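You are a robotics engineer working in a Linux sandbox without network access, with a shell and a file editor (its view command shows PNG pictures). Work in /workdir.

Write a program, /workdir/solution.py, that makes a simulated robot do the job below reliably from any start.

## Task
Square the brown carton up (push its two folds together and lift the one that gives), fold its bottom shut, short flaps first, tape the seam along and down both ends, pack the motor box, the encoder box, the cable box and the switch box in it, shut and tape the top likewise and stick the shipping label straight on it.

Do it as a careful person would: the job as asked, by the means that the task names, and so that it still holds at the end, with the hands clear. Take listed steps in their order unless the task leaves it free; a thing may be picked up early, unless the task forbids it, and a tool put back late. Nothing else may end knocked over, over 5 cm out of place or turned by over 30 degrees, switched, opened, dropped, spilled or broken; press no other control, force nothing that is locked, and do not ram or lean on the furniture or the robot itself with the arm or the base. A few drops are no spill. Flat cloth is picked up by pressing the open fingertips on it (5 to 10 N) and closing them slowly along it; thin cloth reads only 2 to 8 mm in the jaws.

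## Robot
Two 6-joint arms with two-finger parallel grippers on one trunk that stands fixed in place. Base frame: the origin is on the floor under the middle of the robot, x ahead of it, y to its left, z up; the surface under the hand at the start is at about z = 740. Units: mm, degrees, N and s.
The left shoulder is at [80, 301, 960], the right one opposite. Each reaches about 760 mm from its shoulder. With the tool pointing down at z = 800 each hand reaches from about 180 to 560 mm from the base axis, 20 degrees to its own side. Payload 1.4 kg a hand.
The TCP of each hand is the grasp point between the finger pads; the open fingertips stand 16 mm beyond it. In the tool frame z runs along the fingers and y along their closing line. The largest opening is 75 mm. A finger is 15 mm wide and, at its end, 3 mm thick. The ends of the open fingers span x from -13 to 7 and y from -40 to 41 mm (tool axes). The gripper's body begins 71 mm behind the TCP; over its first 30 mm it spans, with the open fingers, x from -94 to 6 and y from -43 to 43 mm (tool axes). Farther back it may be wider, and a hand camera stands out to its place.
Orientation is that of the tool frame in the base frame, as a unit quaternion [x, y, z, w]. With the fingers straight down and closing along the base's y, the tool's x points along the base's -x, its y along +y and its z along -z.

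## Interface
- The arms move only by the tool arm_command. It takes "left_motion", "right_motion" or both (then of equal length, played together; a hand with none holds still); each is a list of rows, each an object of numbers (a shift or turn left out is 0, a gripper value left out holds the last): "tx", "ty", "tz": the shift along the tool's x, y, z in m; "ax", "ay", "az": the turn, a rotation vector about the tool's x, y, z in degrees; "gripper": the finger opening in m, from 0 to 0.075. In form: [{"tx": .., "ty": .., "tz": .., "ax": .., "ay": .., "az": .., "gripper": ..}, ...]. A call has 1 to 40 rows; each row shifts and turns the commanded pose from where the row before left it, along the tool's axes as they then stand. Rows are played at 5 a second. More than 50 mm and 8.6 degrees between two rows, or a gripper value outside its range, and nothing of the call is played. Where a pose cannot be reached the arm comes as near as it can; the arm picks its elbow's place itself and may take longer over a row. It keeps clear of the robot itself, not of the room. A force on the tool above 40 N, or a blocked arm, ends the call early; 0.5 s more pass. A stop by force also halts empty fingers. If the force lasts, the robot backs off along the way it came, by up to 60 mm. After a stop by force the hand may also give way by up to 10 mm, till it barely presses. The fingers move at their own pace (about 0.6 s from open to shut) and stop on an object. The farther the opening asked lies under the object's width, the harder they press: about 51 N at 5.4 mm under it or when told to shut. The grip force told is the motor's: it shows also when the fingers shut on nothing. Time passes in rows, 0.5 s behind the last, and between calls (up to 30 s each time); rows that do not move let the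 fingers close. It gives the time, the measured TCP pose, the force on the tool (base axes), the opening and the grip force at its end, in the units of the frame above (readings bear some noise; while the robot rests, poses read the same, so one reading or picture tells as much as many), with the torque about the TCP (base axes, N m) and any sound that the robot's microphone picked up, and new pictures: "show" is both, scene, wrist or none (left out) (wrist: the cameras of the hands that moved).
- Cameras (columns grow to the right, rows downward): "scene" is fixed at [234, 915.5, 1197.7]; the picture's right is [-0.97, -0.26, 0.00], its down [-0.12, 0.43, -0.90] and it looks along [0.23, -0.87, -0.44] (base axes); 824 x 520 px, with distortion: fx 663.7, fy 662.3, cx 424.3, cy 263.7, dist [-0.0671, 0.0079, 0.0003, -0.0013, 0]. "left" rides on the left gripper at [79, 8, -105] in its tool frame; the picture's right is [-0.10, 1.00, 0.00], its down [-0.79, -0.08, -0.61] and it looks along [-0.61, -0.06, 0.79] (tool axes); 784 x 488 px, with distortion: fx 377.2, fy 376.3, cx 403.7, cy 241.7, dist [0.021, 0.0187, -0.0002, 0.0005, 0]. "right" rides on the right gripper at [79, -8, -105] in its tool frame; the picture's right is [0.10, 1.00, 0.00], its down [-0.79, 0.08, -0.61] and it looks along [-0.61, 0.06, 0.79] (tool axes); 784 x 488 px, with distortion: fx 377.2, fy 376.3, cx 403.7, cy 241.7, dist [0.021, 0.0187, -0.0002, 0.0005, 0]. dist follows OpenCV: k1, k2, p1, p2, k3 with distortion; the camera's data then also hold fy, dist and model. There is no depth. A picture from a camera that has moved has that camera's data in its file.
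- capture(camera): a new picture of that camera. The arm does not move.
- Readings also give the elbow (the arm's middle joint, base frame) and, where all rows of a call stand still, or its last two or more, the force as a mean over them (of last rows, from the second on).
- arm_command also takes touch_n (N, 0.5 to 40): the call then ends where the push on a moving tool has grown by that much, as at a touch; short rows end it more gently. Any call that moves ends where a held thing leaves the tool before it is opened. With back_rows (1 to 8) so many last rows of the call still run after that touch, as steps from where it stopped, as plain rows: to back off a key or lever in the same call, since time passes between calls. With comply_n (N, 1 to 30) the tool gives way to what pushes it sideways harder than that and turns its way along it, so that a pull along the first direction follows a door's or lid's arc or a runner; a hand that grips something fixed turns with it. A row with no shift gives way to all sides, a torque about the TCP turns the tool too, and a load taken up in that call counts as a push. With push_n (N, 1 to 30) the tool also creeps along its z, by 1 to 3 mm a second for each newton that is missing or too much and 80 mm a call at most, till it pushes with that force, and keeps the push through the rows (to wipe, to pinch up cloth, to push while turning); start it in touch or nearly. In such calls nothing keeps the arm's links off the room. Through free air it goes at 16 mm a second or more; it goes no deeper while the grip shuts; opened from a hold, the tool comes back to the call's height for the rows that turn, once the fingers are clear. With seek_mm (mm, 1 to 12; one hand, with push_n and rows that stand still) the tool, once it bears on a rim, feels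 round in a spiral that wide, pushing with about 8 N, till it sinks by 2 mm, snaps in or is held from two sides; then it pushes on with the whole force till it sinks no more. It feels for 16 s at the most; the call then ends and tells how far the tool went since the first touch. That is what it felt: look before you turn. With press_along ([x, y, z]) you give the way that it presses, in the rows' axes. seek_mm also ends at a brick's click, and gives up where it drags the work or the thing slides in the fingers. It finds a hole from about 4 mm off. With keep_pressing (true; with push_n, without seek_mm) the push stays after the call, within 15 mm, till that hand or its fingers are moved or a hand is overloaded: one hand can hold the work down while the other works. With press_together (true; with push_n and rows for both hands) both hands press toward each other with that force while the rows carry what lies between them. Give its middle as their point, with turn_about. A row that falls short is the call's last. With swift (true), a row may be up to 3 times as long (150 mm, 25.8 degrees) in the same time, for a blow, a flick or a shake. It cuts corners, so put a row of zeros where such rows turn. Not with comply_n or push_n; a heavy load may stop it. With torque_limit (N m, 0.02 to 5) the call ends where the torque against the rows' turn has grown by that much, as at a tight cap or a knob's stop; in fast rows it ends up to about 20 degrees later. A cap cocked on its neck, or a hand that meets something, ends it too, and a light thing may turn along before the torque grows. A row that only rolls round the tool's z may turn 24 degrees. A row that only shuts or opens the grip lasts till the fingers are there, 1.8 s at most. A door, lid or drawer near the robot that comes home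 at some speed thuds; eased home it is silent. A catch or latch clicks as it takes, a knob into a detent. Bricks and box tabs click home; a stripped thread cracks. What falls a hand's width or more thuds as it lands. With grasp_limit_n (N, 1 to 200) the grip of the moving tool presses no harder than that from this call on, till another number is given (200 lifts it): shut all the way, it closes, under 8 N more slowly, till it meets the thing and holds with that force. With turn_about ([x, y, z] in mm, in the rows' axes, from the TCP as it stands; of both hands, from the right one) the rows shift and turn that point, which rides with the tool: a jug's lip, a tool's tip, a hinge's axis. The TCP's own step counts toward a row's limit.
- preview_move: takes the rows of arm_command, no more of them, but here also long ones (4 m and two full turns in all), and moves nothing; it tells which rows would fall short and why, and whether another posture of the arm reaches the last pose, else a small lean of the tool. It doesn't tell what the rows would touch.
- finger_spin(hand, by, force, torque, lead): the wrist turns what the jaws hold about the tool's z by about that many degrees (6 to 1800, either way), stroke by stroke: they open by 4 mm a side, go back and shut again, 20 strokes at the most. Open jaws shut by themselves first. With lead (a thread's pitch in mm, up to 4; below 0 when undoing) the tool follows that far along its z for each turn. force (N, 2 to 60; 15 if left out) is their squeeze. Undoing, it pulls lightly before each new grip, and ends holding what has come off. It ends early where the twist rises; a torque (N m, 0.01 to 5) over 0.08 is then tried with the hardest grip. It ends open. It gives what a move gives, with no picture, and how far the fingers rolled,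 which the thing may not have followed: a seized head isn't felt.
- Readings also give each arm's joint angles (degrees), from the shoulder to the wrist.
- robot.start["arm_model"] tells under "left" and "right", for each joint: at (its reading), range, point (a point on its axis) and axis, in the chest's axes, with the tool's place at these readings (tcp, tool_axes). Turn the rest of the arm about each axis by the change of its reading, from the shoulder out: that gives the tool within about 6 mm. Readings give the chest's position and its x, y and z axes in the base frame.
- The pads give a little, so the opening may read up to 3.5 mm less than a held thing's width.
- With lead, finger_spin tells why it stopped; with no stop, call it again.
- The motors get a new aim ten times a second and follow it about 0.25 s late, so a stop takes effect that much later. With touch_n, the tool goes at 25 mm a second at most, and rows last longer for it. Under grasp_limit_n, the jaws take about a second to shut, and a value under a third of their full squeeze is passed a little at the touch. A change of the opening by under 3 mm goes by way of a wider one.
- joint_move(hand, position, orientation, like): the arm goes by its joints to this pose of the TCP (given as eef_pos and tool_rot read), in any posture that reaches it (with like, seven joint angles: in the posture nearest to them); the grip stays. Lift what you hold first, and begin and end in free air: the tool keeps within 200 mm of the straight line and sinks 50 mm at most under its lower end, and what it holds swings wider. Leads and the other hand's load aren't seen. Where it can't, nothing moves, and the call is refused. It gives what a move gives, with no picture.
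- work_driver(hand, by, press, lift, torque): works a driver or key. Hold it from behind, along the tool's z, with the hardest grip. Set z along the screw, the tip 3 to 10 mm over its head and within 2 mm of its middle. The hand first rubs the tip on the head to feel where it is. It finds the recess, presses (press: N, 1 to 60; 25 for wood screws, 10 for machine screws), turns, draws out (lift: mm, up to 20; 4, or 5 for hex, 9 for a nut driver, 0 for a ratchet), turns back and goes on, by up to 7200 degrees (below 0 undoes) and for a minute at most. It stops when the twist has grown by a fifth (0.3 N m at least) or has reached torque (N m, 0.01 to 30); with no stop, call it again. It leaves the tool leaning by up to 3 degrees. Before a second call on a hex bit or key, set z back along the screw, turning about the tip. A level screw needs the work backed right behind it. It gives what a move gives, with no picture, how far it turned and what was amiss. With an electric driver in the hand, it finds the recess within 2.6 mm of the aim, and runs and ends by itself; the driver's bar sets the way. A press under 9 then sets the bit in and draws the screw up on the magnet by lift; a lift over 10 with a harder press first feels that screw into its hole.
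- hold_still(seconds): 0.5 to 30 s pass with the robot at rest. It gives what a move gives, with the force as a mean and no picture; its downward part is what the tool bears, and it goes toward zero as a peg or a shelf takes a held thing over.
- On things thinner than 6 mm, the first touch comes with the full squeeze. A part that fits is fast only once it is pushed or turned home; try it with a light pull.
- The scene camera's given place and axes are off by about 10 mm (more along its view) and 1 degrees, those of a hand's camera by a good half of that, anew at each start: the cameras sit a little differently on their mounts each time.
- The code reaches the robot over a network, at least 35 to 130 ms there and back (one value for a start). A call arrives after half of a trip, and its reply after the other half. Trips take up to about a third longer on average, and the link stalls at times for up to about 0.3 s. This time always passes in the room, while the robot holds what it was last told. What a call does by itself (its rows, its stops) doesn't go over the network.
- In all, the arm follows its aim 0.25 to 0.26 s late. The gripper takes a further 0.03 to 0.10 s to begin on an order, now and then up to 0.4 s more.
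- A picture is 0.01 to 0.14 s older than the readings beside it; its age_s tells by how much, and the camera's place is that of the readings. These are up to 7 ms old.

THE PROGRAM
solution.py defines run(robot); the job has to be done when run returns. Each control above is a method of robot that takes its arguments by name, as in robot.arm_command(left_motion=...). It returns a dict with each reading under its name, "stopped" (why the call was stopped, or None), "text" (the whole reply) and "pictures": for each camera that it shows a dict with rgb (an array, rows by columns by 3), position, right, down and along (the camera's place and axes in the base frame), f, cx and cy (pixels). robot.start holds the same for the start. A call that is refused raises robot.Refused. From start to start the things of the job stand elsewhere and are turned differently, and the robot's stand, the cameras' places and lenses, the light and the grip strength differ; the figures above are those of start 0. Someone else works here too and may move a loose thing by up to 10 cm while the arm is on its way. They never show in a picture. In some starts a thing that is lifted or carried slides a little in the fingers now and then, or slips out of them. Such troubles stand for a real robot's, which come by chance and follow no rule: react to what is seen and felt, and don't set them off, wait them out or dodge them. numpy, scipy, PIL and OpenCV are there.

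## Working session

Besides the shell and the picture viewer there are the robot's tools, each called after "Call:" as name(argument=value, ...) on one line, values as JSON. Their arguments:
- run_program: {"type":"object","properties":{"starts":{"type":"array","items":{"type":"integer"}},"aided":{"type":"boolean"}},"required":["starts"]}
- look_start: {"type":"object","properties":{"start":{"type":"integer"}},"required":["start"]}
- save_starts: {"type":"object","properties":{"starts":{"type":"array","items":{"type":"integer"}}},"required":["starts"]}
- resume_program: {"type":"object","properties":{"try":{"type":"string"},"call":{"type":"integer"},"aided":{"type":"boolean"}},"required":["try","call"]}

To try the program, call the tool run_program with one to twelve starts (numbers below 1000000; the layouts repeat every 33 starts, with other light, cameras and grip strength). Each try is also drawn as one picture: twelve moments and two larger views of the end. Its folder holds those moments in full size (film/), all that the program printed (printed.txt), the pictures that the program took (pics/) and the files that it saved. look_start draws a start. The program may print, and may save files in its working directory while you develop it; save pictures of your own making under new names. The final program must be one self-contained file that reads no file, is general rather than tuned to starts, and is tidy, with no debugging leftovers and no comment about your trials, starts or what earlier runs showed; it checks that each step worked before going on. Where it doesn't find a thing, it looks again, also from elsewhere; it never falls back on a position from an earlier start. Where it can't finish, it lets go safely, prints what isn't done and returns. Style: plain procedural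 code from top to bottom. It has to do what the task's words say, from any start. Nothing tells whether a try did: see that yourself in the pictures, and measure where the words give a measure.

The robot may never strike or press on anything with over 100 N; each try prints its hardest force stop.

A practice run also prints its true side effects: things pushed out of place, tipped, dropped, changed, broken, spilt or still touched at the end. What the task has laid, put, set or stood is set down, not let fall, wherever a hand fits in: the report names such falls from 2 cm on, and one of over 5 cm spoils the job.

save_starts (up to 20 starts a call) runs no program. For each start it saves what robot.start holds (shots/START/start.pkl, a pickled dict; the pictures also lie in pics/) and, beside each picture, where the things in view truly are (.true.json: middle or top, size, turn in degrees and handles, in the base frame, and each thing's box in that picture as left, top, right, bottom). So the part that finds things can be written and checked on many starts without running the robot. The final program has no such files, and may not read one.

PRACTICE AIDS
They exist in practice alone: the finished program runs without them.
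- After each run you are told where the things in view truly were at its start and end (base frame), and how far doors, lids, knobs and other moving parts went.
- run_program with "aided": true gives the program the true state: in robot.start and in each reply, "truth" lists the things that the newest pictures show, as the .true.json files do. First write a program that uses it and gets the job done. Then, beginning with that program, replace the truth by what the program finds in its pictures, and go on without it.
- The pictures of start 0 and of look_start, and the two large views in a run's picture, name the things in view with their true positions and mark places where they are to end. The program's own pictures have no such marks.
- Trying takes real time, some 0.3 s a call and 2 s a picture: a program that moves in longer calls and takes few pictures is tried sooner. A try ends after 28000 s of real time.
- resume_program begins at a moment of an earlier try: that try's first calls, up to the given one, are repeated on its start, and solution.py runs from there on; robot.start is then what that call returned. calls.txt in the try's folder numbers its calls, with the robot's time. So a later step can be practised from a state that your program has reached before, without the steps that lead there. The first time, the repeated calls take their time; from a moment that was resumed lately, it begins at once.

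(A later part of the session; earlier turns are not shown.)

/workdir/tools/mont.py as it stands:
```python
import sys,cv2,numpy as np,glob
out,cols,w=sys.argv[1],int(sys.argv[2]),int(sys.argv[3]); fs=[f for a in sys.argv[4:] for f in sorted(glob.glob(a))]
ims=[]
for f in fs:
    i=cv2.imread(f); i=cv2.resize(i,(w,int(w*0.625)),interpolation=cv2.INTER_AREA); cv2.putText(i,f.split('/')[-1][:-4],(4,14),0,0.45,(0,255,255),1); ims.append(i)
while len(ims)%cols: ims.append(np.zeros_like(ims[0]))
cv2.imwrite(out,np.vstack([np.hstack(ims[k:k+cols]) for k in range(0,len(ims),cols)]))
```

```bash
cd /workdir && ls runs/114_start125/pics | grep png | tail -32 | tr '\n' ' '; echo; ls runs/114_start125/film; grep -n capture runs/114_start125/calls.txt | tail -32 | cut -d: -f2 | tr '\n' ';'; echo; ls runs/114_start115/pics | grep png | tail -40 | tr '\n' ' '; echo; grep -n capture runs/114_start115/calls.txt | tail -40 | cut -d: -f2 | tr '\n' ';'; cat src/boxes.py
```

```text
369_left.png 371_left.png 383_left.png 384_right.png 395_left.png 396_right.png 399_right.png 408_left.png 409_right.png 423_right.png 425_right.png 460_left.png 461_right.png 464_right.png 466_right.png 476_right.png 484_left.png 485_right.png 489_right.png 496_right.png 513_left.png 514_right.png 531_left.png 532_right.png 549_left.png 550_right.png 567_left.png 568_right.png 585_left.png 586_right.png 603_left.png 604_right.png 
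00_0s.png
01_36s.png
02_86s.png
03_125s.png
04_188s.png
05_267s.png
06_347s.png
07_498s.png
08_683s.png
09_844s.png
10_996s.png
11_1128s.png
327 559.0 s capture;329 562.1 s capture;341 583.9 s capture;342 584.1 s capture;352 602.3 s capture;353 602.6 s capture;356 607.2 s capture;364 630.9 s capture;365 631.3 s capture;378 660.3 s capture;380 669.3 s capture;413 746.5 s capture;414 746.8 s capture;417 751.4 s capture;419 753.9 s capture;428 765.0 s capture;436 787.3 s capture;437 787.6 s capture;441 794.5 s capture;447 806.9 s capture;463 866.8 s capture;464 867.1 s capture;480 917.0 s capture;481 917.3 s capture;497 967.5 s capture;498 967.8 s capture;514 1017.7 s capture;515 1018.0 s capture;531 1068.0 s capture;532 1068.3 s capture;548 1118.4 s capture;549 1118.7 s capture;
315_left.png 318_left.png 320_left.png 333_left.png 334_right.png 338_left.png 340_left.png 353_left.png 354_right.png 358_left.png 360_left.png 363_left.png 365_left.png 379_left.png 380_right.png 384_left.png 387_left.png 389_left.png 392_left.png 396_left.png 398_left.png 404_left.png 407_left.png 409_left.png 423_left.png 424_right.png 428_left.png 430_left.png 443_left.png 444_right.png 448_left.png 451_left.png 464_left.png 465_right.png 469_left.png 471_left.png 485_left.png 486_right.png 490_left.png 492_left.png 
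274 488.4 s capture;277 490.4 s capture;279 494.5 s capture;291 518.7 s capture;292 519.0 s capture;296 525.9 s capture;298 527.6 s capture;310 547.2 s capture;311 547.5 s capture;315 554.5 s capture;317 558.5 s capture;320 563.2 s capture;322 567.1 s capture;335 584.0 s capture;336 584.3 s capture;340 592.4 s capture;343 594.8 s capture;345 597.4 s capture;348 600.8 s capture;351 602.9 s capture;353 604.9 s capture;359 615.4 s capture;362 617.3 s capture;364 621.2 s capture;377 635.3 s capture;378 635.6 s capture;382 642.5 s capture;384 645.6 s capture;397 659.7 s capture;398 660.0 s capture;402 667.1 s capture;404 670.1 s capture;417 684.8 s capture;418 685.1 s capture;422 692.0 s capture;424 695.1 s capture;437 709.1 s capture;438 709.5 s capture;442 716.4 s capture;444 719.4 s capture;

# ---------------------------------------------------------------- boxes
# A grasp is the tilt of the fingers and how far the box's middle lies beyond the TCP.
# The boxes go into two stacks at the right end, which leaves the left short flap room to be bent far in.

PACKING_GRASPS = [(28, -10), (20, 14)]
OTHER_GRASPS = [(tilt, 0) for tilt in (0, 15, 28, -14, -7, -26)] + [(tilt, 16) for tilt in (28, 38, 46)]
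STACK_ALONG, STACK_ACROSS = 46, {"motor box": -34, "encoder box": 35, "cable box": -34, "switch box": 35}
FLOOR, HIGHEST_STACK = TABLE + 6, 88
HANDY, ASIDE = vec(400, 330, TABLE), vec(530, 430, TABLE)


def box_pose(name, middle, azimuth, grasp, lift=0.0):
    tilt, beyond = grasp
    return middle - beyond * heading(azimuth) + (max(23, state["size"][name][2] - 14) + lift) * Z, leaning(azimuth, tilt)


def box_balls(name, middle, yaw):
    length, width, height = state["size"][name]
    return np.array([middle + a * (length / 2 - 14) * heading(yaw) + b * (width / 2 - 14) * heading(yaw + 90) + height / 2 * Z
                     for a in (-1, 0, 1) for b in (-1, 1)])


def box_gap(name, middle, yaw):
    """How far a box at this place would be from the other things."""
    return room_gaps(box_balls(name, middle, yaw)[None], 17, (name, "table")).min()


def in_the_way(name, middle, yaw, spare=0):
    return gaps_to(state["needed"], box_balls(name, middle, yaw)[None], 17).min() < spare


def tried_before(name, middle, how):
    return any(tried == (name, how) and np.linalg.norm(place - middle) < 10 for tried, place in state["tried"])


def can_grasp(name, middle, azimuth, grasp):
    poses = [box_pose(name, middle, azimuth, grasp, lift) for lift in (0, 50)]
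    return not tried_before(name, middle, grasp) and fits("left", poses, state["size"][name][1] + 16, (name,))


def best_grasp(name, middle, yaw, grasps):
    """The first of the grasps that fits, with the way along the box in which the fingers lean; or None."""
    for grasp in grasps:
        ways = [azimuth for azimuth in (yaw, yaw + 180) if can_grasp(name, middle, azimuth, grasp)]
        if ways:
            return max(ways, key=lambda azimuth: margin("left", *box_pose(name, middle, azimuth, grasp))), grasp
    return None


def come_over(name, width, pose_at):
    """Look at a box and bring the hand over it; returns its place and how far it is turned, or None if it has been moved."""
    middle, yaw = state["room"][name][:2]
    for looked_twice in (False, True):
        find_box(name, middle)
        now, turned = state["room"][name][0], wrap(state["room"][name][1] - yaw, 180)
        if np.linalg.norm(now - middle) > 12 or abs(turned) > 10:
            return None
        swing(left=pose_at(now, turned), grips={"left": width})
        covered = coverage([snapshot("left")], box_shape(state["size"][name]), (*now[:2], yaw + turned), BOX_COLOUR[name])
        dev_note('hover', covered)
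        if looked_twice or covered > 0.7:
            return now, turned


def pick_box(name, azimuth, grasp):
    """Take a box up; False if it has been moved, so that the grasp has to be chosen anew."""
    width = state["size"][name][1]
    state["tried"].append(((name, grasp), state["room"][name][0]))
    seen = come_over(name, min(75, width + 24), lambda middle, turned: box_pose(name, middle, azimuth + turned, grasp, 50))
    if seen is None:
        return False
    middle, azimuth = seen[0], azimuth + seen[1]
    move(speed=90, left=box_pose(name, middle, azimuth, grasp))
    require(abs(measured("left")[0][2] - aim("left")[0][2]) < 13, f"the fingers came down on the {name}")
    grip(left=width - 8)
    dev('grasped')
    require(abs(opening("left") - width + 0.8) < 4, f"the fingers missed the {name}")
    p, R = aim("left")
    state["carried"]["left"] = [(*R.T @ (ball - p), 18) for ball in box_balls(name, middle, azimuth)]
    state["box"] = name, middle, azimuth, grasp
    del state["room"][name]
    move(speed=120, left=box_pose(name, middle, azimuth, grasp, 50))
    return True


def holds_box():
    return state["box"] is not None and opening("left") > state["size"][state["box"][0]][1] - 5


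def let_go_of_box(name):
    require(holds_box(), f"the {name} slipped out of the fingers")
    state["carried"]["left"], state["box"] = [], None
    grip(left=state["size"][name][1] + 11)


def set_box_down(name, middle, azimuth, grasp):
    swing(left=box_pose(name, middle, azimuth, grasp, 50))
    move(speed=90, left=box_pose(name, middle, azimuth, grasp, -2))
    let_go_of_box(name)
    note_box(name, middle, azimuth)
    move(speed=120, left=box_pose(name, middle, azimuth, grasp, 50))


def drag_poses(name, middle, goal, roll, lift=0.0):
    """The fingertips on a box on its way to a goal; they bear on its rear half, as far as they reach, lest it tip."""
    rear = np.clip(698 - np.linalg.norm((middle - SHOULDER["left"])[:2]), -10, 11)
    return [fingertips_on("left", place - rear * unit(goal - middle) + (state["size"][name][2] + lift) * Z, roll)
            for place in np.linspace(middle, goal, 9)]


def drag_box(name, goal, roll):
    state["tried"].append(((name, roll), state["room"][name][0]))
    seen = come_over(name, 0, lambda middle, _: drag_poses(name, middle, goal, roll, 35)[0])
    if seen is None:
        return
    way = drag_poses(name, seen[0], goal, roll)
    move(speed=60, left=[shifted(way[0], -6 * Z), pressing("left", way[0], -7 * Z)])
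    move(speed=80, left=[pressing("left", pose, 3.5 * unit(goal - seen[0]) - 7 * Z) for pose in way])
    dev('dragged')
    move(speed=120, left=[way[-1], shifted(way[-1], 35 * Z)])
    note_box(name, goal, state["room"][name][1])
    find_box(name, goal)


def parking_place(name, grasp, near):
    """A free place out of the way where a box can be set down with this grasp and a bent arm, and later be taken up for packing."""
    spots = [vec(x, y, TABLE) for x in range(225, 620, 25) for y in range(200, 560, 25)]
    spots = [spot for spot in spots if is_table(spot) and np.linalg.norm(spot - state["room"][name][0]) > 40]
    for spot in sorted(spots, key=lambda spot: np.linalg.norm(spot - near)):
        for way in (0, -30, 30, -60, 60, -90, 90):
            if (box_gap(name, spot, way) > 26 and not in_the_way(name, spot, way, 6) and can_grasp(name, spot, way, grasp)
                    and joints_for("left", *box_pose(name, spot, way, grasp, 50))[2] > 45
                    and best_grasp(name, spot, way, PACKING_GRASPS)):
                return spot, way
    return None


def dragging_goal(name):
    """Where a box can be dragged to in a straight line, nearer to the left hand, and with which roll of the hand; or None."""
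    middle, yaw = state["room"][name][:2]
    goals = [middle + length * heading(way) for way in range(0, 360, 15) for length in range(40, 241, 25)]
    goals = [goal for goal in goals if np.linalg.norm(goal - HANDY) < np.linalg.norm(middle - HANDY) - 25]
    least = min(box_gap(name, middle, yaw) - 1, 10)
    for goal in sorted(goals, key=lambda goal: np.linalg.norm(goal - HANDY) + 0.5 * np.linalg.norm(goal - middle)):
        if (box_gap(name, goal, yaw) > 20 and is_table(goal)
                and all(box_gap(name, place, yaw) > least for place in np.linspace(middle, goal, 9))):
            for roll in (0, 60, -60, 90, -90, 108, -108):
                if (not tried_before(name, middle, roll) and margin("left", *drag_poses(name, middle, goal, roll, 35)[0]) > 8
                        and fits("left", drag_poses(name, middle, goal, roll), 0, (name,), 5)):
                    return goal, roll
    return None


def shift_box(name, near):
    """Carry a box to a parking place, or else drag it on; False if neither is possible."""
    for grasp in OTHER_GRASPS:
        taking = best_grasp(name, *state["room"][name][:2], [grasp])
        parking = taking and parking_place(name, grasp, near)
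        if parking:
            if pick_box(name, *taking):
                set_box_down(name, *parking, grasp)
            return True
    dragging = dragging_goal(name)
    if dragging:
        drag_box(name, *dragging)
    return bool(dragging)


def move_a_box(names):
    """Bring one of these boxes to a handy place, or else put another one aside that may be in their way."""
    def distance(name):
        return np.linalg.norm(state["room"][name][0] - HANDY)

    others = [name for name in BOX_SIZE if name in state["room"] and name not in names]
    others.sort(key=lambda name: np.linalg.norm(state["room"][name][0] - state["room"][names[0]][0]))
    for name in sorted(names, key=distance) + others:
        if shift_box(name, HANDY if name in names else ASIDE):
            return
    raise Failed(f"the {names[0]} is out of reach")


def feel_down(pose_at, height):
    """Lower the held box in steps till it stops following; returns the height above the carton's floor at which it rests."""
    lags = []
    for height in range(height, -25, -7):
        move(speed=60, left=pose_at(height))
        lags.append(measured("left")[0][2] - aim("left")[0][2])
        if lags[-1] > min(lags) + 9 or lags[-1] > 16:
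            break
    move(left=pose_at(height + lags[-1] - 2))
    return height + lags[-1]


def lower_into_carton(name, grasp):
    """Lower the held box onto its stack, or else the lower one; the hand passes the flaps' edges in the middle of the opening."""
    (middle, yaw), (u, v) = state["carton"], axes_of(state["carton"][1])

    def in_opening(height, tilt, aside=0.0):
        return middle + (4.5 + 1.68 * tilt) * u + aside * v + (height - TABLE) * Z, leaning(yaw, tilt)

    def lower_onto(across):
        def slot(height):
            return box_pose(name, middle + STACK_ALONG * u + across * v, yaw, grasp, FLOOR + height - TABLE - 2)

        height = sum(state["size"][other][2] for other in state["packed"] if STACK_ACROSS[other] == across)
        way = [way_in[1], in_opening(865, grasp[0], 0.6 * across), slot(85 if state["jumbled"] else height + 30)]
        move(speed=110, left=way)
        if not state["jumbled"]:
            move(speed=60, left=slot(height))
        if state["jumbled"] or measured("left")[0][2] > aim("left")[0][2] + 15:
            state["jumbled"], height = True, feel_down(slot, 85)
        dev('in')
        return height, way

    way_in = [shifted(in_opening(985, grasp[0] + 6), -16 * u), in_opening(910, grasp[0])]
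    swing(left=way_in[0])
    own, way_down = lower_onto(STACK_ACROSS[name])
    if own + state["size"][name][2] > HIGHEST_STACK:
        other, way_down = lower_onto(-STACK_ACROSS[name])
        if other > own - 8:
            _, way_down = lower_onto(STACK_ACROSS[name])
    let_go_of_box(name)
    state["packed"].append(name)
    move(speed=140, left=way_down[::-1] + way_in[:1])


def lies_in_carton(name):
    """Look into the open carton for a box."""
    (middle, yaw), (u, v) = state["carton"], axes_of(state["carton"][1])
    for azimuth in (-60, 0):
        views = look_from(left=view_pose("left", middle + 30 * Z, 380, azimuth, 78))
        spots = [vec(*spot, TABLE) - middle for spot in spots_of(views, BOX_COLOUR[name], 35, 900)]
        if any(abs(spot @ u) < LONG / 2 - 10 and abs(spot @ v) < WIDE / 2 - 10 for spot in spots):
            return True
    return False


def find_lost_boxes():
    """Look for boxes that have slipped out of the fingers; one that fell into the carton stays there."""
    for name in BOX_SIZE:
        if name not in state["room"] and name not in state["packed"]:
            if state["stage"] == "open at the top" and lies_in_carton(name):
                state["packed"].append(name)
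                state["jumbled"] = True
            else:
                find_box(name, state["lost_at"])
```

```bash
cd /workdir/runs/114_start125 && python3 ../../tools/mont.py /tmp/m.png 2 640 pics/489_right.png pics/496_right.png film/09_844s.png film/11_1128s.png; cd ../114_start115; python3 ../../tools/mont.py /tmp/m2.png 4 400 pics/384_left.png pics/387_left.png pics/392_left.png pics/396_left.png pics/398_left.png pics/404_left.png pics/407_left.png pics/409_left.png pics/428_left.png pics/430_left.png pics/490_left.png pics/492_left.png; sed -n 338,385p calls.txt | tr '\n' ';'; grep -n "def coverage" -A22 ../../src/vision.py
```

```text
338 591.5 s arm_command;339 592.3 s joint_move;340 592.4 s capture;341 594.0 s arm_command;342 594.8 s joint_move;343 594.8 s capture;344 597.4 s arm_command;345 597.4 s capture;346 599.9 s arm_command;347 600.7 s joint_move;348 600.8 s capture;349 602.1 s arm_command;350 602.9 s joint_move;351 602.9 s capture;352 604.9 s arm_command;353 604.9 s capture;354 607.5 s arm_command;355 611.7 s arm_command;356 613.1 s arm_command;357 614.5 s arm_command;358 615.3 s joint_move;359 615.4 s capture;360 616.5 s arm_command;361 617.3 s joint_move;362 617.3 s capture;363 621.1 s arm_command;364 621.2 s capture;365 622.6 s arm_command;366 623.6 s arm_command;367 624.6 s arm_command;368 625.8 s arm_command;369 627.0 s arm_command;370 629.0 s arm_command;371 629.8 s joint_move;372 630.6 s arm_command;373 631.4 s joint_move;374 633.7 s arm_command;375 634.5 s joint_move;376 635.2 s joint_move;377 635.3 s capture;378 635.6 s capture;379 638.2 s arm_command;380 641.6 s arm_command;381 642.4 s joint_move;382 642.5 s capture;383 645.5 s arm_command;384 645.6 s capture;385 647.1 s arm_command;299:def coverage(views, shape, place, colour, but=()):
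300-    """The share of a shape's visible silhouette, apart from another shape's, that has a colour."""
301-    votes = np.concatenate([layer(view, colour)[1][view["free"] & (
302-        silhouette(view, camera_pose(view), shape, place, COARSE) > silhouette(view, camera_pose(view), but, place, COARSE))]
303-        for view in views])
304-    return (votes > 0).sum() / max(len(votes), 1)
305-
306-
307-def require_still_there(sides, shape, colour, middle, yaw, what):
308-    """Check from where the hands stand that a thing's outline is still where it was seen."""
309-    views, place = [snapshot(side) for side in sides], vec(*middle[:2], yaw)
310-    now, _, fitting = refine(views, shape, colour, place, (24, 14, 8))
311-    dev_note('still there', now - place, fitting, coverage(views, shape, place, colour))
312-    require(fitting > 0.4 and np.abs(now - place).max() < 14, f"the {what} is no longer where it was seen")
313-
314-
315-def spots_of(views, colour, height, least=300, most=20000):
316-    """Where the patches of a colour would lie if they were at a height; least and most bound their area in mm2."""
317-    spots = []
318-    for view in views:
319-        for hull in blobs(view, colour):
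320-            spot = at_height(view, hull.mean(0), TABLE + height)
321-            area = cv2.contourArea(hull) * (np.linalg.norm(spot - camera_pose(view)[0]) / view["lens"][0]) ** 2
```

View /tmp/m.png

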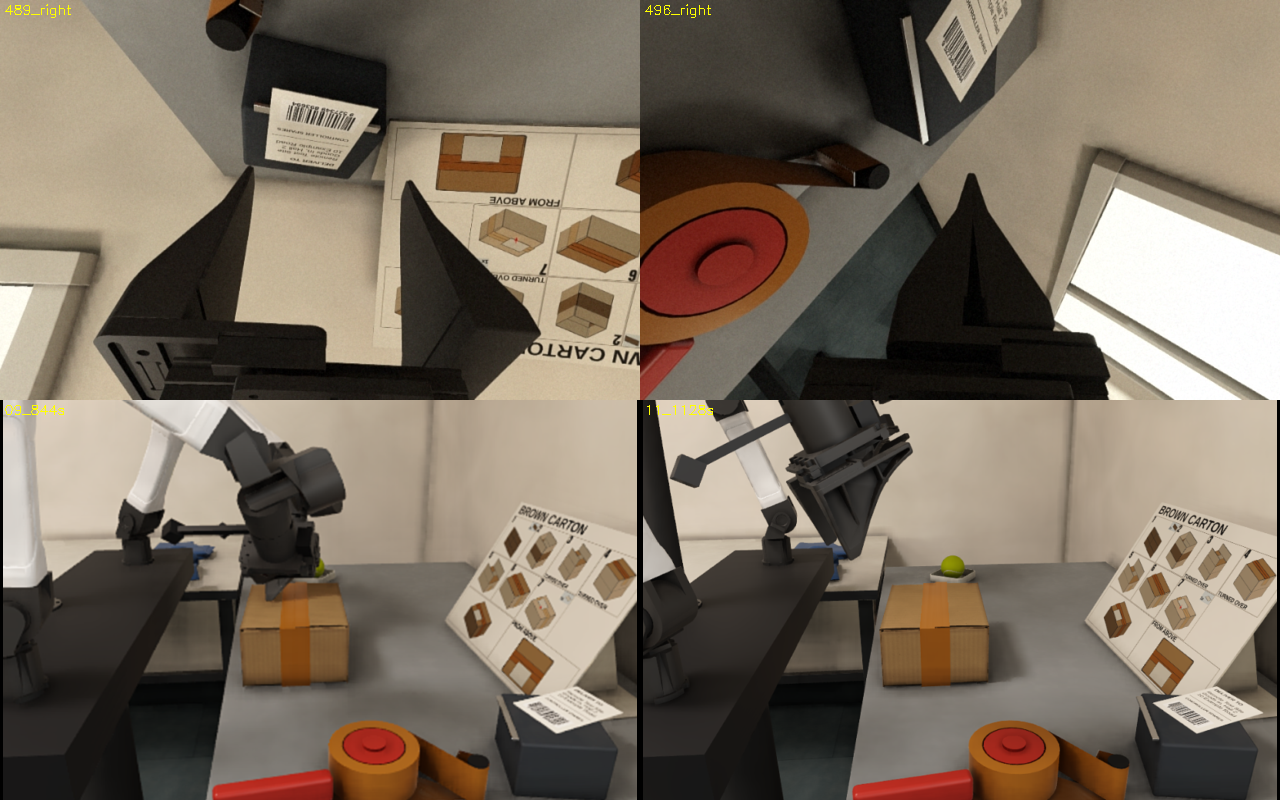

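View /tmp/m2.png

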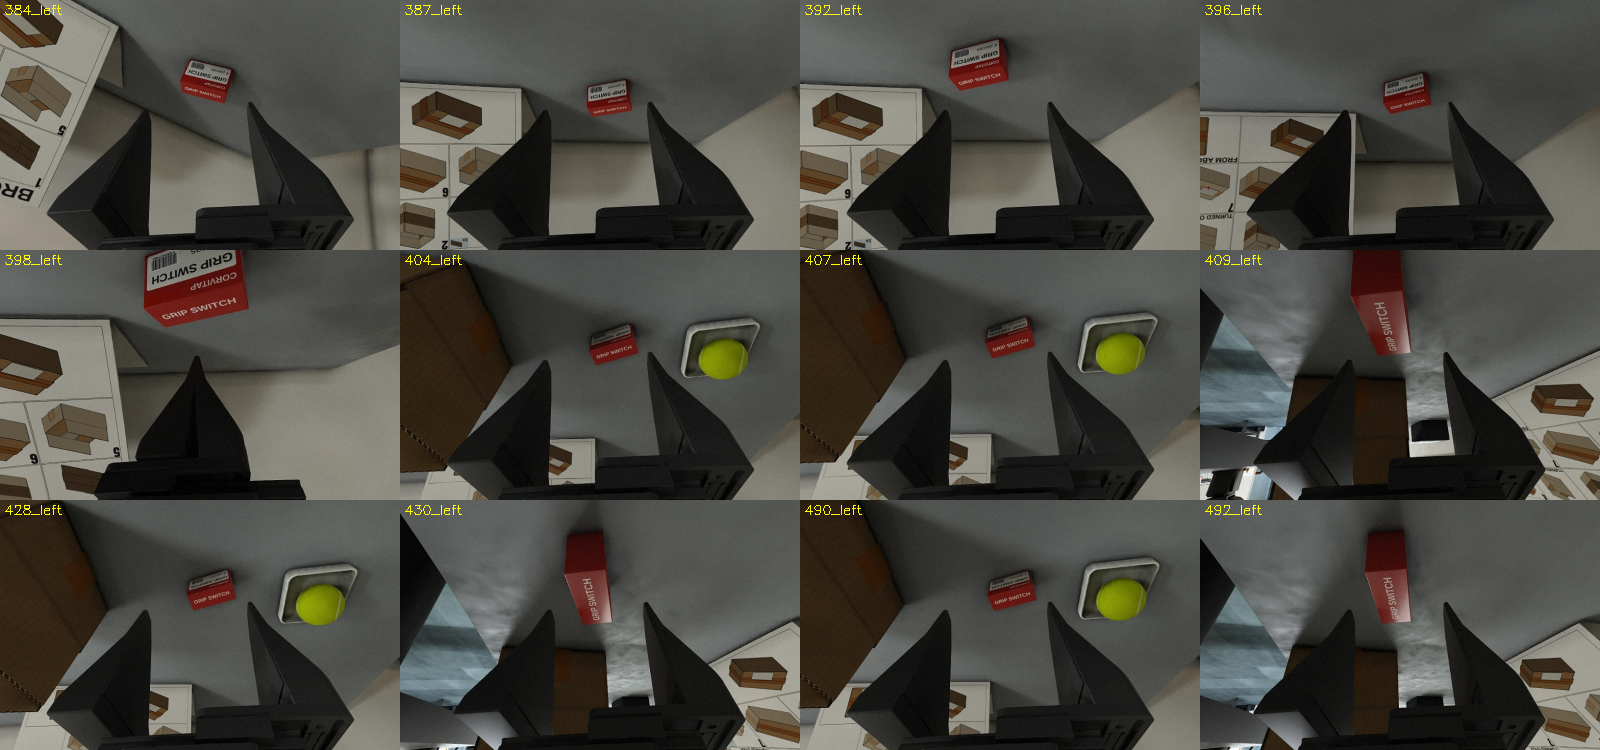

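```bash
cd /workdir/runs/114_start122 && ls pics | grep png | tail -9 | tr '\n' ' '; tail -62 calls.txt | tr '\n' ';'; F=$(ls pics/*_right.png | tail -6 | head -5); python3 ../../tools/mont.py /tmp/m.png 3 520 $F; echo; sed -n 438,450p ../114_start125/calls.txt | tr '\n' ';'; cd /workdir; grep -h "label in hand" runs/112_*/log.txt runs/11[01]_*/log.txt | head -30; grep -n "require_still_there" src/*.py
```

```text
492_right.png 501_left.png 502_right.png 506_right.png 512_right.png 524_right.png 530_right.png 547_left.png 548_right.png 434 799.7 s arm_command;435 802.8 s arm_command;436 803.6 s arm_command;437 804.6 s arm_command;438 805.8 s arm_command;439 807.2 s arm_command;440 808.0 s joint_move;441 808.1 s capture;442 816.1 s arm_command;443 819.3 s arm_command;444 823.1 s arm_command;445 824.8 s arm_command;446 829.9 s arm_command;447 830.7 s joint_move;448 831.5 s joint_move;449 831.7 s capture;450 832.1 s capture;451 834.7 s arm_command;452 837.3 s arm_command;453 838.1 s joint_move;454 838.2 s capture;455 843.3 s arm_command;456 844.7 s arm_command;457 846.5 s arm_command;458 847.7 s arm_command;459 851.1 s arm_command;460 851.2 s capture;461 852.5 s arm_command;462 853.7 s arm_command;463 854.9 s arm_command;464 855.8 s arm_command;465 856.6 s joint_move;466 861.2 s arm_command;467 862.0 s joint_move;468 862.9 s arm_command;469 865.1 s arm_command;470 865.9 s joint_move;471 866.0 s capture;472 871.0 s arm_command;473 872.5 s arm_command;474 874.1 s arm_command;475 875.3 s arm_command;476 878.7 s arm_command;477 878.8 s capture;478 883.6 s arm_command;479 884.8 s arm_command;480 887.1 s arm_command;481 892.5 s arm_command;482 893.7 s arm_command;483 897.0 s arm_command;484 898.2 s arm_command;485 899.2 s arm_command;486 908.0 s arm_command;487 916.6 s arm_command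;488 925.2 s arm_command;489 933.0 s arm_command;490 937.7 s arm_command;491 938.5 s joint_move;492 939.3 s joint_move;493 939.4 s capture;494 939.8 s capture;495 942.5 s arm_command;
438 790.2 s arm_command;439 793.7 s arm_command;440 794.5 s joint_move;441 794.5 s capture;442 799.0 s arm_command;443 800.5 s arm_command;444 802.1 s arm_command;445 803.5 s arm_command;446 806.9 s arm_command;447 806.9 s capture;448 811.7 s arm_command;449 812.9 s arm_command;450 815.0 s arm_command;   NOTE label in hand (24, 54) -3.14 23.29
   NOTE label in hand (-12, 66) -2.47 -11.18
   NOTE label in hand (12, 66) 0.7 11.87
   NOTE label in hand (0, 66) 4.07 0.14
   NOTE label in hand (0, 54) -0.68 0.3
   NOTE label in hand (0, 54) -5.24 0.01
   NOTE label in hand (0, 54) 0.71 0.64
   NOTE label in hand (0, 66) 0.62 -0.3
   NOTE label in hand (0, 54) 0.23 0.59
   NOTE label in hand (0, 54) -1.17 0.85
   NOTE label in hand (-12, 54) 5.15 -11.18
src/carton.py:92:        require_still_there(SIDES, FLAT_CARTON, "card", middle, yaw, "carton")
src/tape.py:66:    require_still_there(["right"], GUN_RED, "gun red", *state["gun"], "tape gun")
src/vision.py:307:def require_still_there(sides, shape, colour, middle, yaw, what):
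```

View /tmp/m.png

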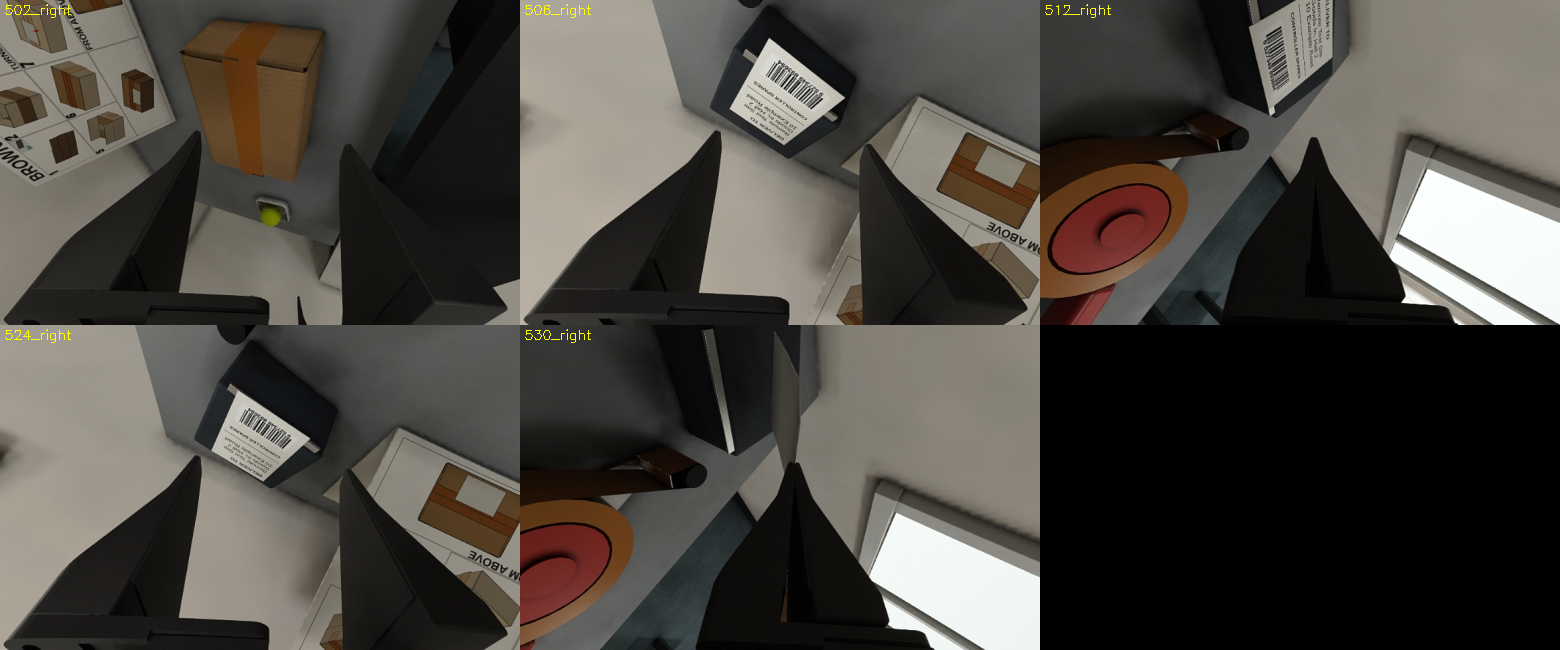

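```bash
cd /workdir && sed -n 1,298p src/vision.py | grep -v '^\s*$' | awk 'NR>=1' | sed -n 1,135p; sed -n 322,386p src/vision.py; cat /tmp/t1.py
```

```text
# ---------------------------------------------------------------- pictures
# A view is a picture of a hand's camera, split by colour, together with the arm's readings at that moment.
COLOURS = {
    "card": lambda r, b, light: (r - b > 0.44) & (r > 0.1) & (r < 0.75) & (b < -0.8 * r),
    "orange": lambda r, b, light: (r > 0.42) & (b < -0.5 * r) & (b > -1.25 * r),
    "red": lambda r, b, light: (r > 0.35) & (b > -0.35 * r),
    "gun red": lambda r, b, light: (r > 0.35) & (b > -0.35 * r),
    "blue": lambda r, b, light: (r < -0.18) & (b > 0.24),
    "green": lambda r, b, light: (r < -0.33) & (b < -0.15),
    "yellow": lambda r, b, light: (r < 0.15) & (b < -1.2),
    "white": lambda r, b, light: (light > 1.4) & (abs(r) < 0.2) & (abs(b) < 0.25),
    "dark": lambda r, b, light: light < 0.65,
    "grey": lambda r, b, light: (light > 0.55) & (light < 1.4) & (abs(r) < 0.05) & (abs(b) < 0.07)}
BOX_COLOUR = {"motor box": "blue", "encoder box": "green", "cable box": "orange", "switch box": "red"}
COARSE = 4
FINGER_CORNERS = np.array([(-14, -1, 17), (8, -1, 17), (-14, 4, 17), (8, 4, 17), (-38, -1, -8), (-80, -1, -60), (-80, 24, -60),
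                           (8, -1, -72), (8, 25, -66)], float)
def mount_of(side, errors):
    place, axes = state["mount"][side]
    return place + errors[CAMERA_PLACE], from_rotvec(errors[CAMERA_TURN]) @ axes
def camera_pose(view, errors=None):
    """Where the camera of a view truly was, given its arm's errors."""
    side, q = view["side"], view["joints"][view["side"]]
    errors = state["errors"][side] if errors is None else errors
    key = errors.tobytes()
    if view.get("errors") != key:
        (p, R), (place, axes) = pose_for(side, q + unread(q, errors)), mount_of(side, errors)
        view.update(errors=key, camera=(p + errors[SEAT] - state["errors"][side][SEAT] + R @ place, R @ axes))
    return view["camera"]
def project(view, camera, points):
    f, fy, cx, cy, k1, k2 = view["lens"]
    q = (points - camera[0]) @ camera[1]
    xy = q[:, :2] / np.maximum(q[:, 2:], 15)
    square = np.minimum((xy * xy).sum(1, keepdims=True), 2.0)
    return xy * (1 + k1 * square + k2 * square ** 2) * (f, fy) + (cx, cy)
def rays(view, camera, pixels):
    f, fy, cx, cy, k1, k2 = view["lens"]
    xy = (pixels - vec(cx, cy)) / (f, fy)
    square = (xy * xy).sum(-1, keepdims=True)
    d = np.concatenate([xy / (1 + k1 * square + k2 * square ** 2), np.ones_like(square)], -1) @ camera[1].T
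    return d / np.linalg.norm(d, axis=-1, keepdims=True)
def at_height(view, pixels, height):
    """The points at a height that pixels of a view show."""
    camera = camera_pose(view)
    d = rays(view, camera, pixels)
    return camera[0] + d * (height - camera[0][2]) / np.minimum(d[..., 2:], -0.02)
def unhidden(view):
    """The part of a view, coarsely, that the robot's own arms and platform do not cover."""
    rows, columns = view["shape"]
    pixels = COARSE * (np.dstack(np.meshgrid(np.arange(columns // COARSE), np.arange(rows // COARSE))) + 0.5)
    camera = camera_pose(view)
    d, fingers = rays(view, camera, pixels), np.zeros(pixels.shape[:2], np.uint8)
    mount = mount_of(view["side"], state["errors"][view["side"]])
    for mirror in (vec(1, 1, 1), vec(1, -1, 1)):
        corners = project(view, mount, (FINGER_CORNERS + view["widths"][view["side"]] / 2 * Y) * mirror)
        cv2.fillConvexPoly(fingers, cv2.convexHull((corners / COARSE).astype(np.int32)), 1)
    free = cv2.dilate(fingers, np.ones((5, 5), np.uint8)) == 0
    for height in (TABLE, min(860, camera[0][2])):
        free &= at_height(view, pixels, height)[..., 0] > 172
    for side in SIDES:
        q = view["joints"][side]
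        balls, radii = body(side, (q + unread(q, state["errors"][side]))[None], vec(view["widths"][side]))
        first = 2 * len(FINGER_BALLS) if side == view["side"] else 0
        balls, radii = balls[0, first:] - camera[0], radii[first:] + (0 if side == view["side"] else 12)
        distances = np.linalg.norm(balls, axis=1)
        apart = distances > radii + 25
        free &= (d @ (balls[apart] / distances[apart, None]).T < np.sqrt(1 - (radii / distances)[apart] ** 2)).all(-1)
    return free
def snapshot(side):
    shot = picture(side)
    place, axes = state["mount"][side]
    R = camera_axes(shot) @ axes.T
    q = joints_for(side, shot["position"] - R @ place + state["errors"][side][SEAT], R)
    view = {"side": side, "shape": shot["rgb"].shape[:2], "masks": {}, "widths": {hand: opening(hand) for hand in SIDES},
            "joints": {side: q, OTHER[side]: read_joints(OTHER[side])},
            "lens": (shot["f"], shot.get("fy", shot["f"]), shot["cx"], shot["cy"], *shot.get("dist", (0, 0))[:2])}
    view["free"] = unhidden(view)
    rgb = cv2.GaussianBlur(shot["rgb"].astype(np.float32), (0, 0), 0.9) + 6
    hues = np.dstack([np.log(rgb[..., 0] / rgb[..., 1]), np.log(rgb[..., 2] / rgb[..., 1]), rgb.mean(2)])
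    rows, columns = np.nonzero(view["free"])
    middling = (abs(at_height(view, COARSE * np.column_stack([columns, rows]), TABLE) - vec(450, 50, 0))[:, :2] < (170, 430)).all(1)
    samples = hues[COARSE * rows[middling], COARSE * columns[middling]]
    samples = samples[(abs(samples[:, 0] - 0.05) < 0.17) & (abs(samples[:, 1] + 0.1) < 0.22) & (samples[:, 2] > 65)]
    if len(samples) > 400:
        state["greys"][side].append(np.median(samples, axis=0))
    grey = np.median(state["greys"][side] or [(0.05, -0.1, 105)], axis=0)
    r, b, light = hues[..., 0] - grey[0], hues[..., 1] - grey[1], hues[..., 2] / grey[2]
    view.update(warmth=(r - b).astype(np.float16), light=np.log(light).astype(np.float16))
    for colour, test in COLOURS.items():
        view["masks"][colour] = (test(r, b, light) & ((rgb.max(2) > 26) | (colour == "dark"))).astype(np.uint8)
    return view
def outlines(mask, least=40):
    closed = cv2.morphologyEx(mask, cv2.MORPH_CLOSE, np.ones((5, 5), np.uint8))
    contours = cv2.findContours(closed, cv2.RETR_LIST, cv2.CHAIN_APPROX_SIMPLE)[0]
    return [cv2.convexHull(contour)[:, 0] for contour in contours if -cv2.contourArea(contour, True) > least]
def blobs(view, colour):
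    """The convex outlines of the patches of a colour, together with the white labels printed on them."""
    if (colour, "blobs") not in view:
        hulls = outlines(view["masks"][colour])
        if colour == "white":
            hulls = [hull for hull in hulls if hull.min() > 1 and (hull.max(0) < vec(*view["shape"][::-1]) - 2).all()]
        elif colour in BOX_COLOUR.values() and hulls:
            mask = np.zeros(view["shape"], np.uint8)
            for hull in hulls:
                cv2.fillConvexPoly(mask, hull, 1)
                for label in blobs(view, "white"):
                    touching = sum(cv2.pointPolygonTest(hull, point.tolist(), True) > -4 for point in label.astype(float))
                    if touching > 1 and cv2.contourArea(label) < 3 * cv2.contourArea(hull):
                        cv2.fillConvexPoly(mask, label, 1)
            hulls = outlines(mask)
        view[colour, "blobs"] = hulls
    return view[colour, "blobs"]
def layer(view, colour):
    """A view's mask of a colour with print and labels filled in, fine and as coarse votes for and against."""
    if (colour, "layer") not in view:
        mask = view["masks"][colour].copy()
        for hull in blobs(view, colour) if colour not in ("card", "grey") else ():
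            cv2.fillConvexPoly(mask, hull, 255)
        mask = 255 * np.minimum(mask, 1)
        view[colour, "layer"] = (cv2.GaussianBlur(mask, (0, 0), 1.0),
                                 cv2.resize(mask, view["free"].shape[::-1], interpolation=cv2.INTER_AREA))
    fine, coarse = view[colour, "layer"]
    return fine, (coarse / np.float32(127.5) - 1) * view["free"]
# ---------------------------------------------------------------- fitting shapes to views
# A shape is a list of convex parts, each given by its corners; a place is its x, y and yaw on the table.
def block(x, y, z):
    return np.array([(a, b, c) for a in x for b in y for c in z], float)
def disc(x, y, radius, heights):
    return np.array([(x + radius * np.cos(a), y + radius * np.sin(a), z) for a in np.arange(20) * np.pi / 10 for z in heights])
def placed(points, place):
    c, s = np.cos(np.radians(place[2])), np.sin(np.radians(place[2]))
    return points @ np.array([(c, s, 0), (-s, c, 0), (0, 0, 1)]) + (place[0], place[1], TABLE + (place[3] if len(place) > 3 else 0))
def silhouette(view, camera, shape, place, scale):
    mask = np.zeros((view["shape"][0] // scale, view["shape"][1] // scale), np.uint8)
    for part in shape:
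            if least < area < most and 160 < spot[0] < 950 and abs(spot[1]) < 700:
                if all(np.linalg.norm(spot[:2] - other) > 15 for other in spots):
                    spots.append(spot[:2])
    return spots


def starts_at(spots, yaws, local=(0, 0)):
    """Places that put a point of a shape on each of the spots."""
    return [(*(spot - placed(vec(*local, 0), (0, 0, yaw))[:2]), yaw) for spot in spots for yaw in yaws]


def on_table(place):
    return vec(place[0], place[1], TABLE), place[2]


def around(middle, yaw, reach=100, step=50, turns=(0,)):
    return [(middle[0] + x, middle[1] + y, yaw + a) for x in range(-reach, reach + 1, step)
            for y in range(-reach, reach + 1, step) for a in turns]


# ---------------------------------------------------------------- looking

def look_pose(side, target, distance, azimuth, elevation, roll=0.0):
    """The tool pose from which the camera sees a target just beyond the fingers."""
    d = np.cos(np.radians(elevation)) * heading(azimuth) - np.sin(np.radians(elevation)) * Z
    return at(target - distance * d, turn(d, roll) @ tool(d, -Z) @ turn(Y, 26), state["mount"][side][0])


def view_pose(side, target, distance, azimuth, elevation, roll=0):
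    """The free pose for looking at a target that is nearest to the one wished for; a stretched arm would shake."""
    options = [(abs(more) / 6 + abs(aside) / 3 + abs(steeper) + abs(other - roll) / 5,
                distance + more, azimuth + aside, elevation + steeper, other)
               for more in (-100, -50, 0, 50, 120, 200) for aside in range(-60, 61, 15) for steeper in range(-32, 41, 8)
               for other in (0, 25, -25) if 26 < elevation + steeper < 87]
    for _, *option in sorted(options):
        pose = look_pose(side, target, *option)
        if margin(side, *pose) > 6 and joints_for(side, *pose)[2] > 62:
            joints = {side: joints_for(side, *pose)[None], OTHER[side]: joints_for(OTHER[side], *measured(OTHER[side]))[None]}
            if gaps_along(joints, dict.fromkeys(SIDES, vec(75)), [side]).min() > 25:
                return pose
    raise Failed(f"the {side} hand has no room to look from")


def look_from(**poses):
    with suppress(OutOfReach):
        swing(grips={side: 75 for side in poses if not state["carried"][side]}, **poses)
    for side in poses:
        settle(side)
    if any(np.linalg.norm(measured(side)[0] - aim(side)[0]) > 6.5 for side in poses):
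        wait(0.7)
    return [snapshot(side) for side in poses]


def find(what, side, targets, distance, place_in):
    """Look at the targets, then at the first one from other sides, till place_in finds a place in the views.

    Close to the robot's platform the camera looks from steeper above, so that the platform hides nothing."""
    views = []
    for target, more, aside, elevation in ([(targets[0], 0, 0, 62)] + [(target, 100, 0, 54) for target in targets[1:]]
                                           + [(targets[0], 100, aside, 54) for aside in (40, -40)]):
        elevation += np.interp(target[0], (230, 320), (22, 0))
        views += look_from(**{side: view_pose(side, target, distance + more, bearing(target - SHOULDER[side]) + aside, elevation)})
        place = place_in(views)
        if place is not None:
            return place
import pickle,sys,os
os.chdir('/workdir')
src=''.join(open(f'src/{n}.py').read() for n in 'motion vision find carton tape boxes label job'.split())
exec(src)
np.set_printoptions(precision=1,suppress=True,linewidth=200)
def states(run):
    o={}
    with open(f'runs/{run}/states.pkl','rb') as f:
        while True:
            try: r=pickle.load(f); o[r[0]]=r
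            except EOFError: break
    return o
```

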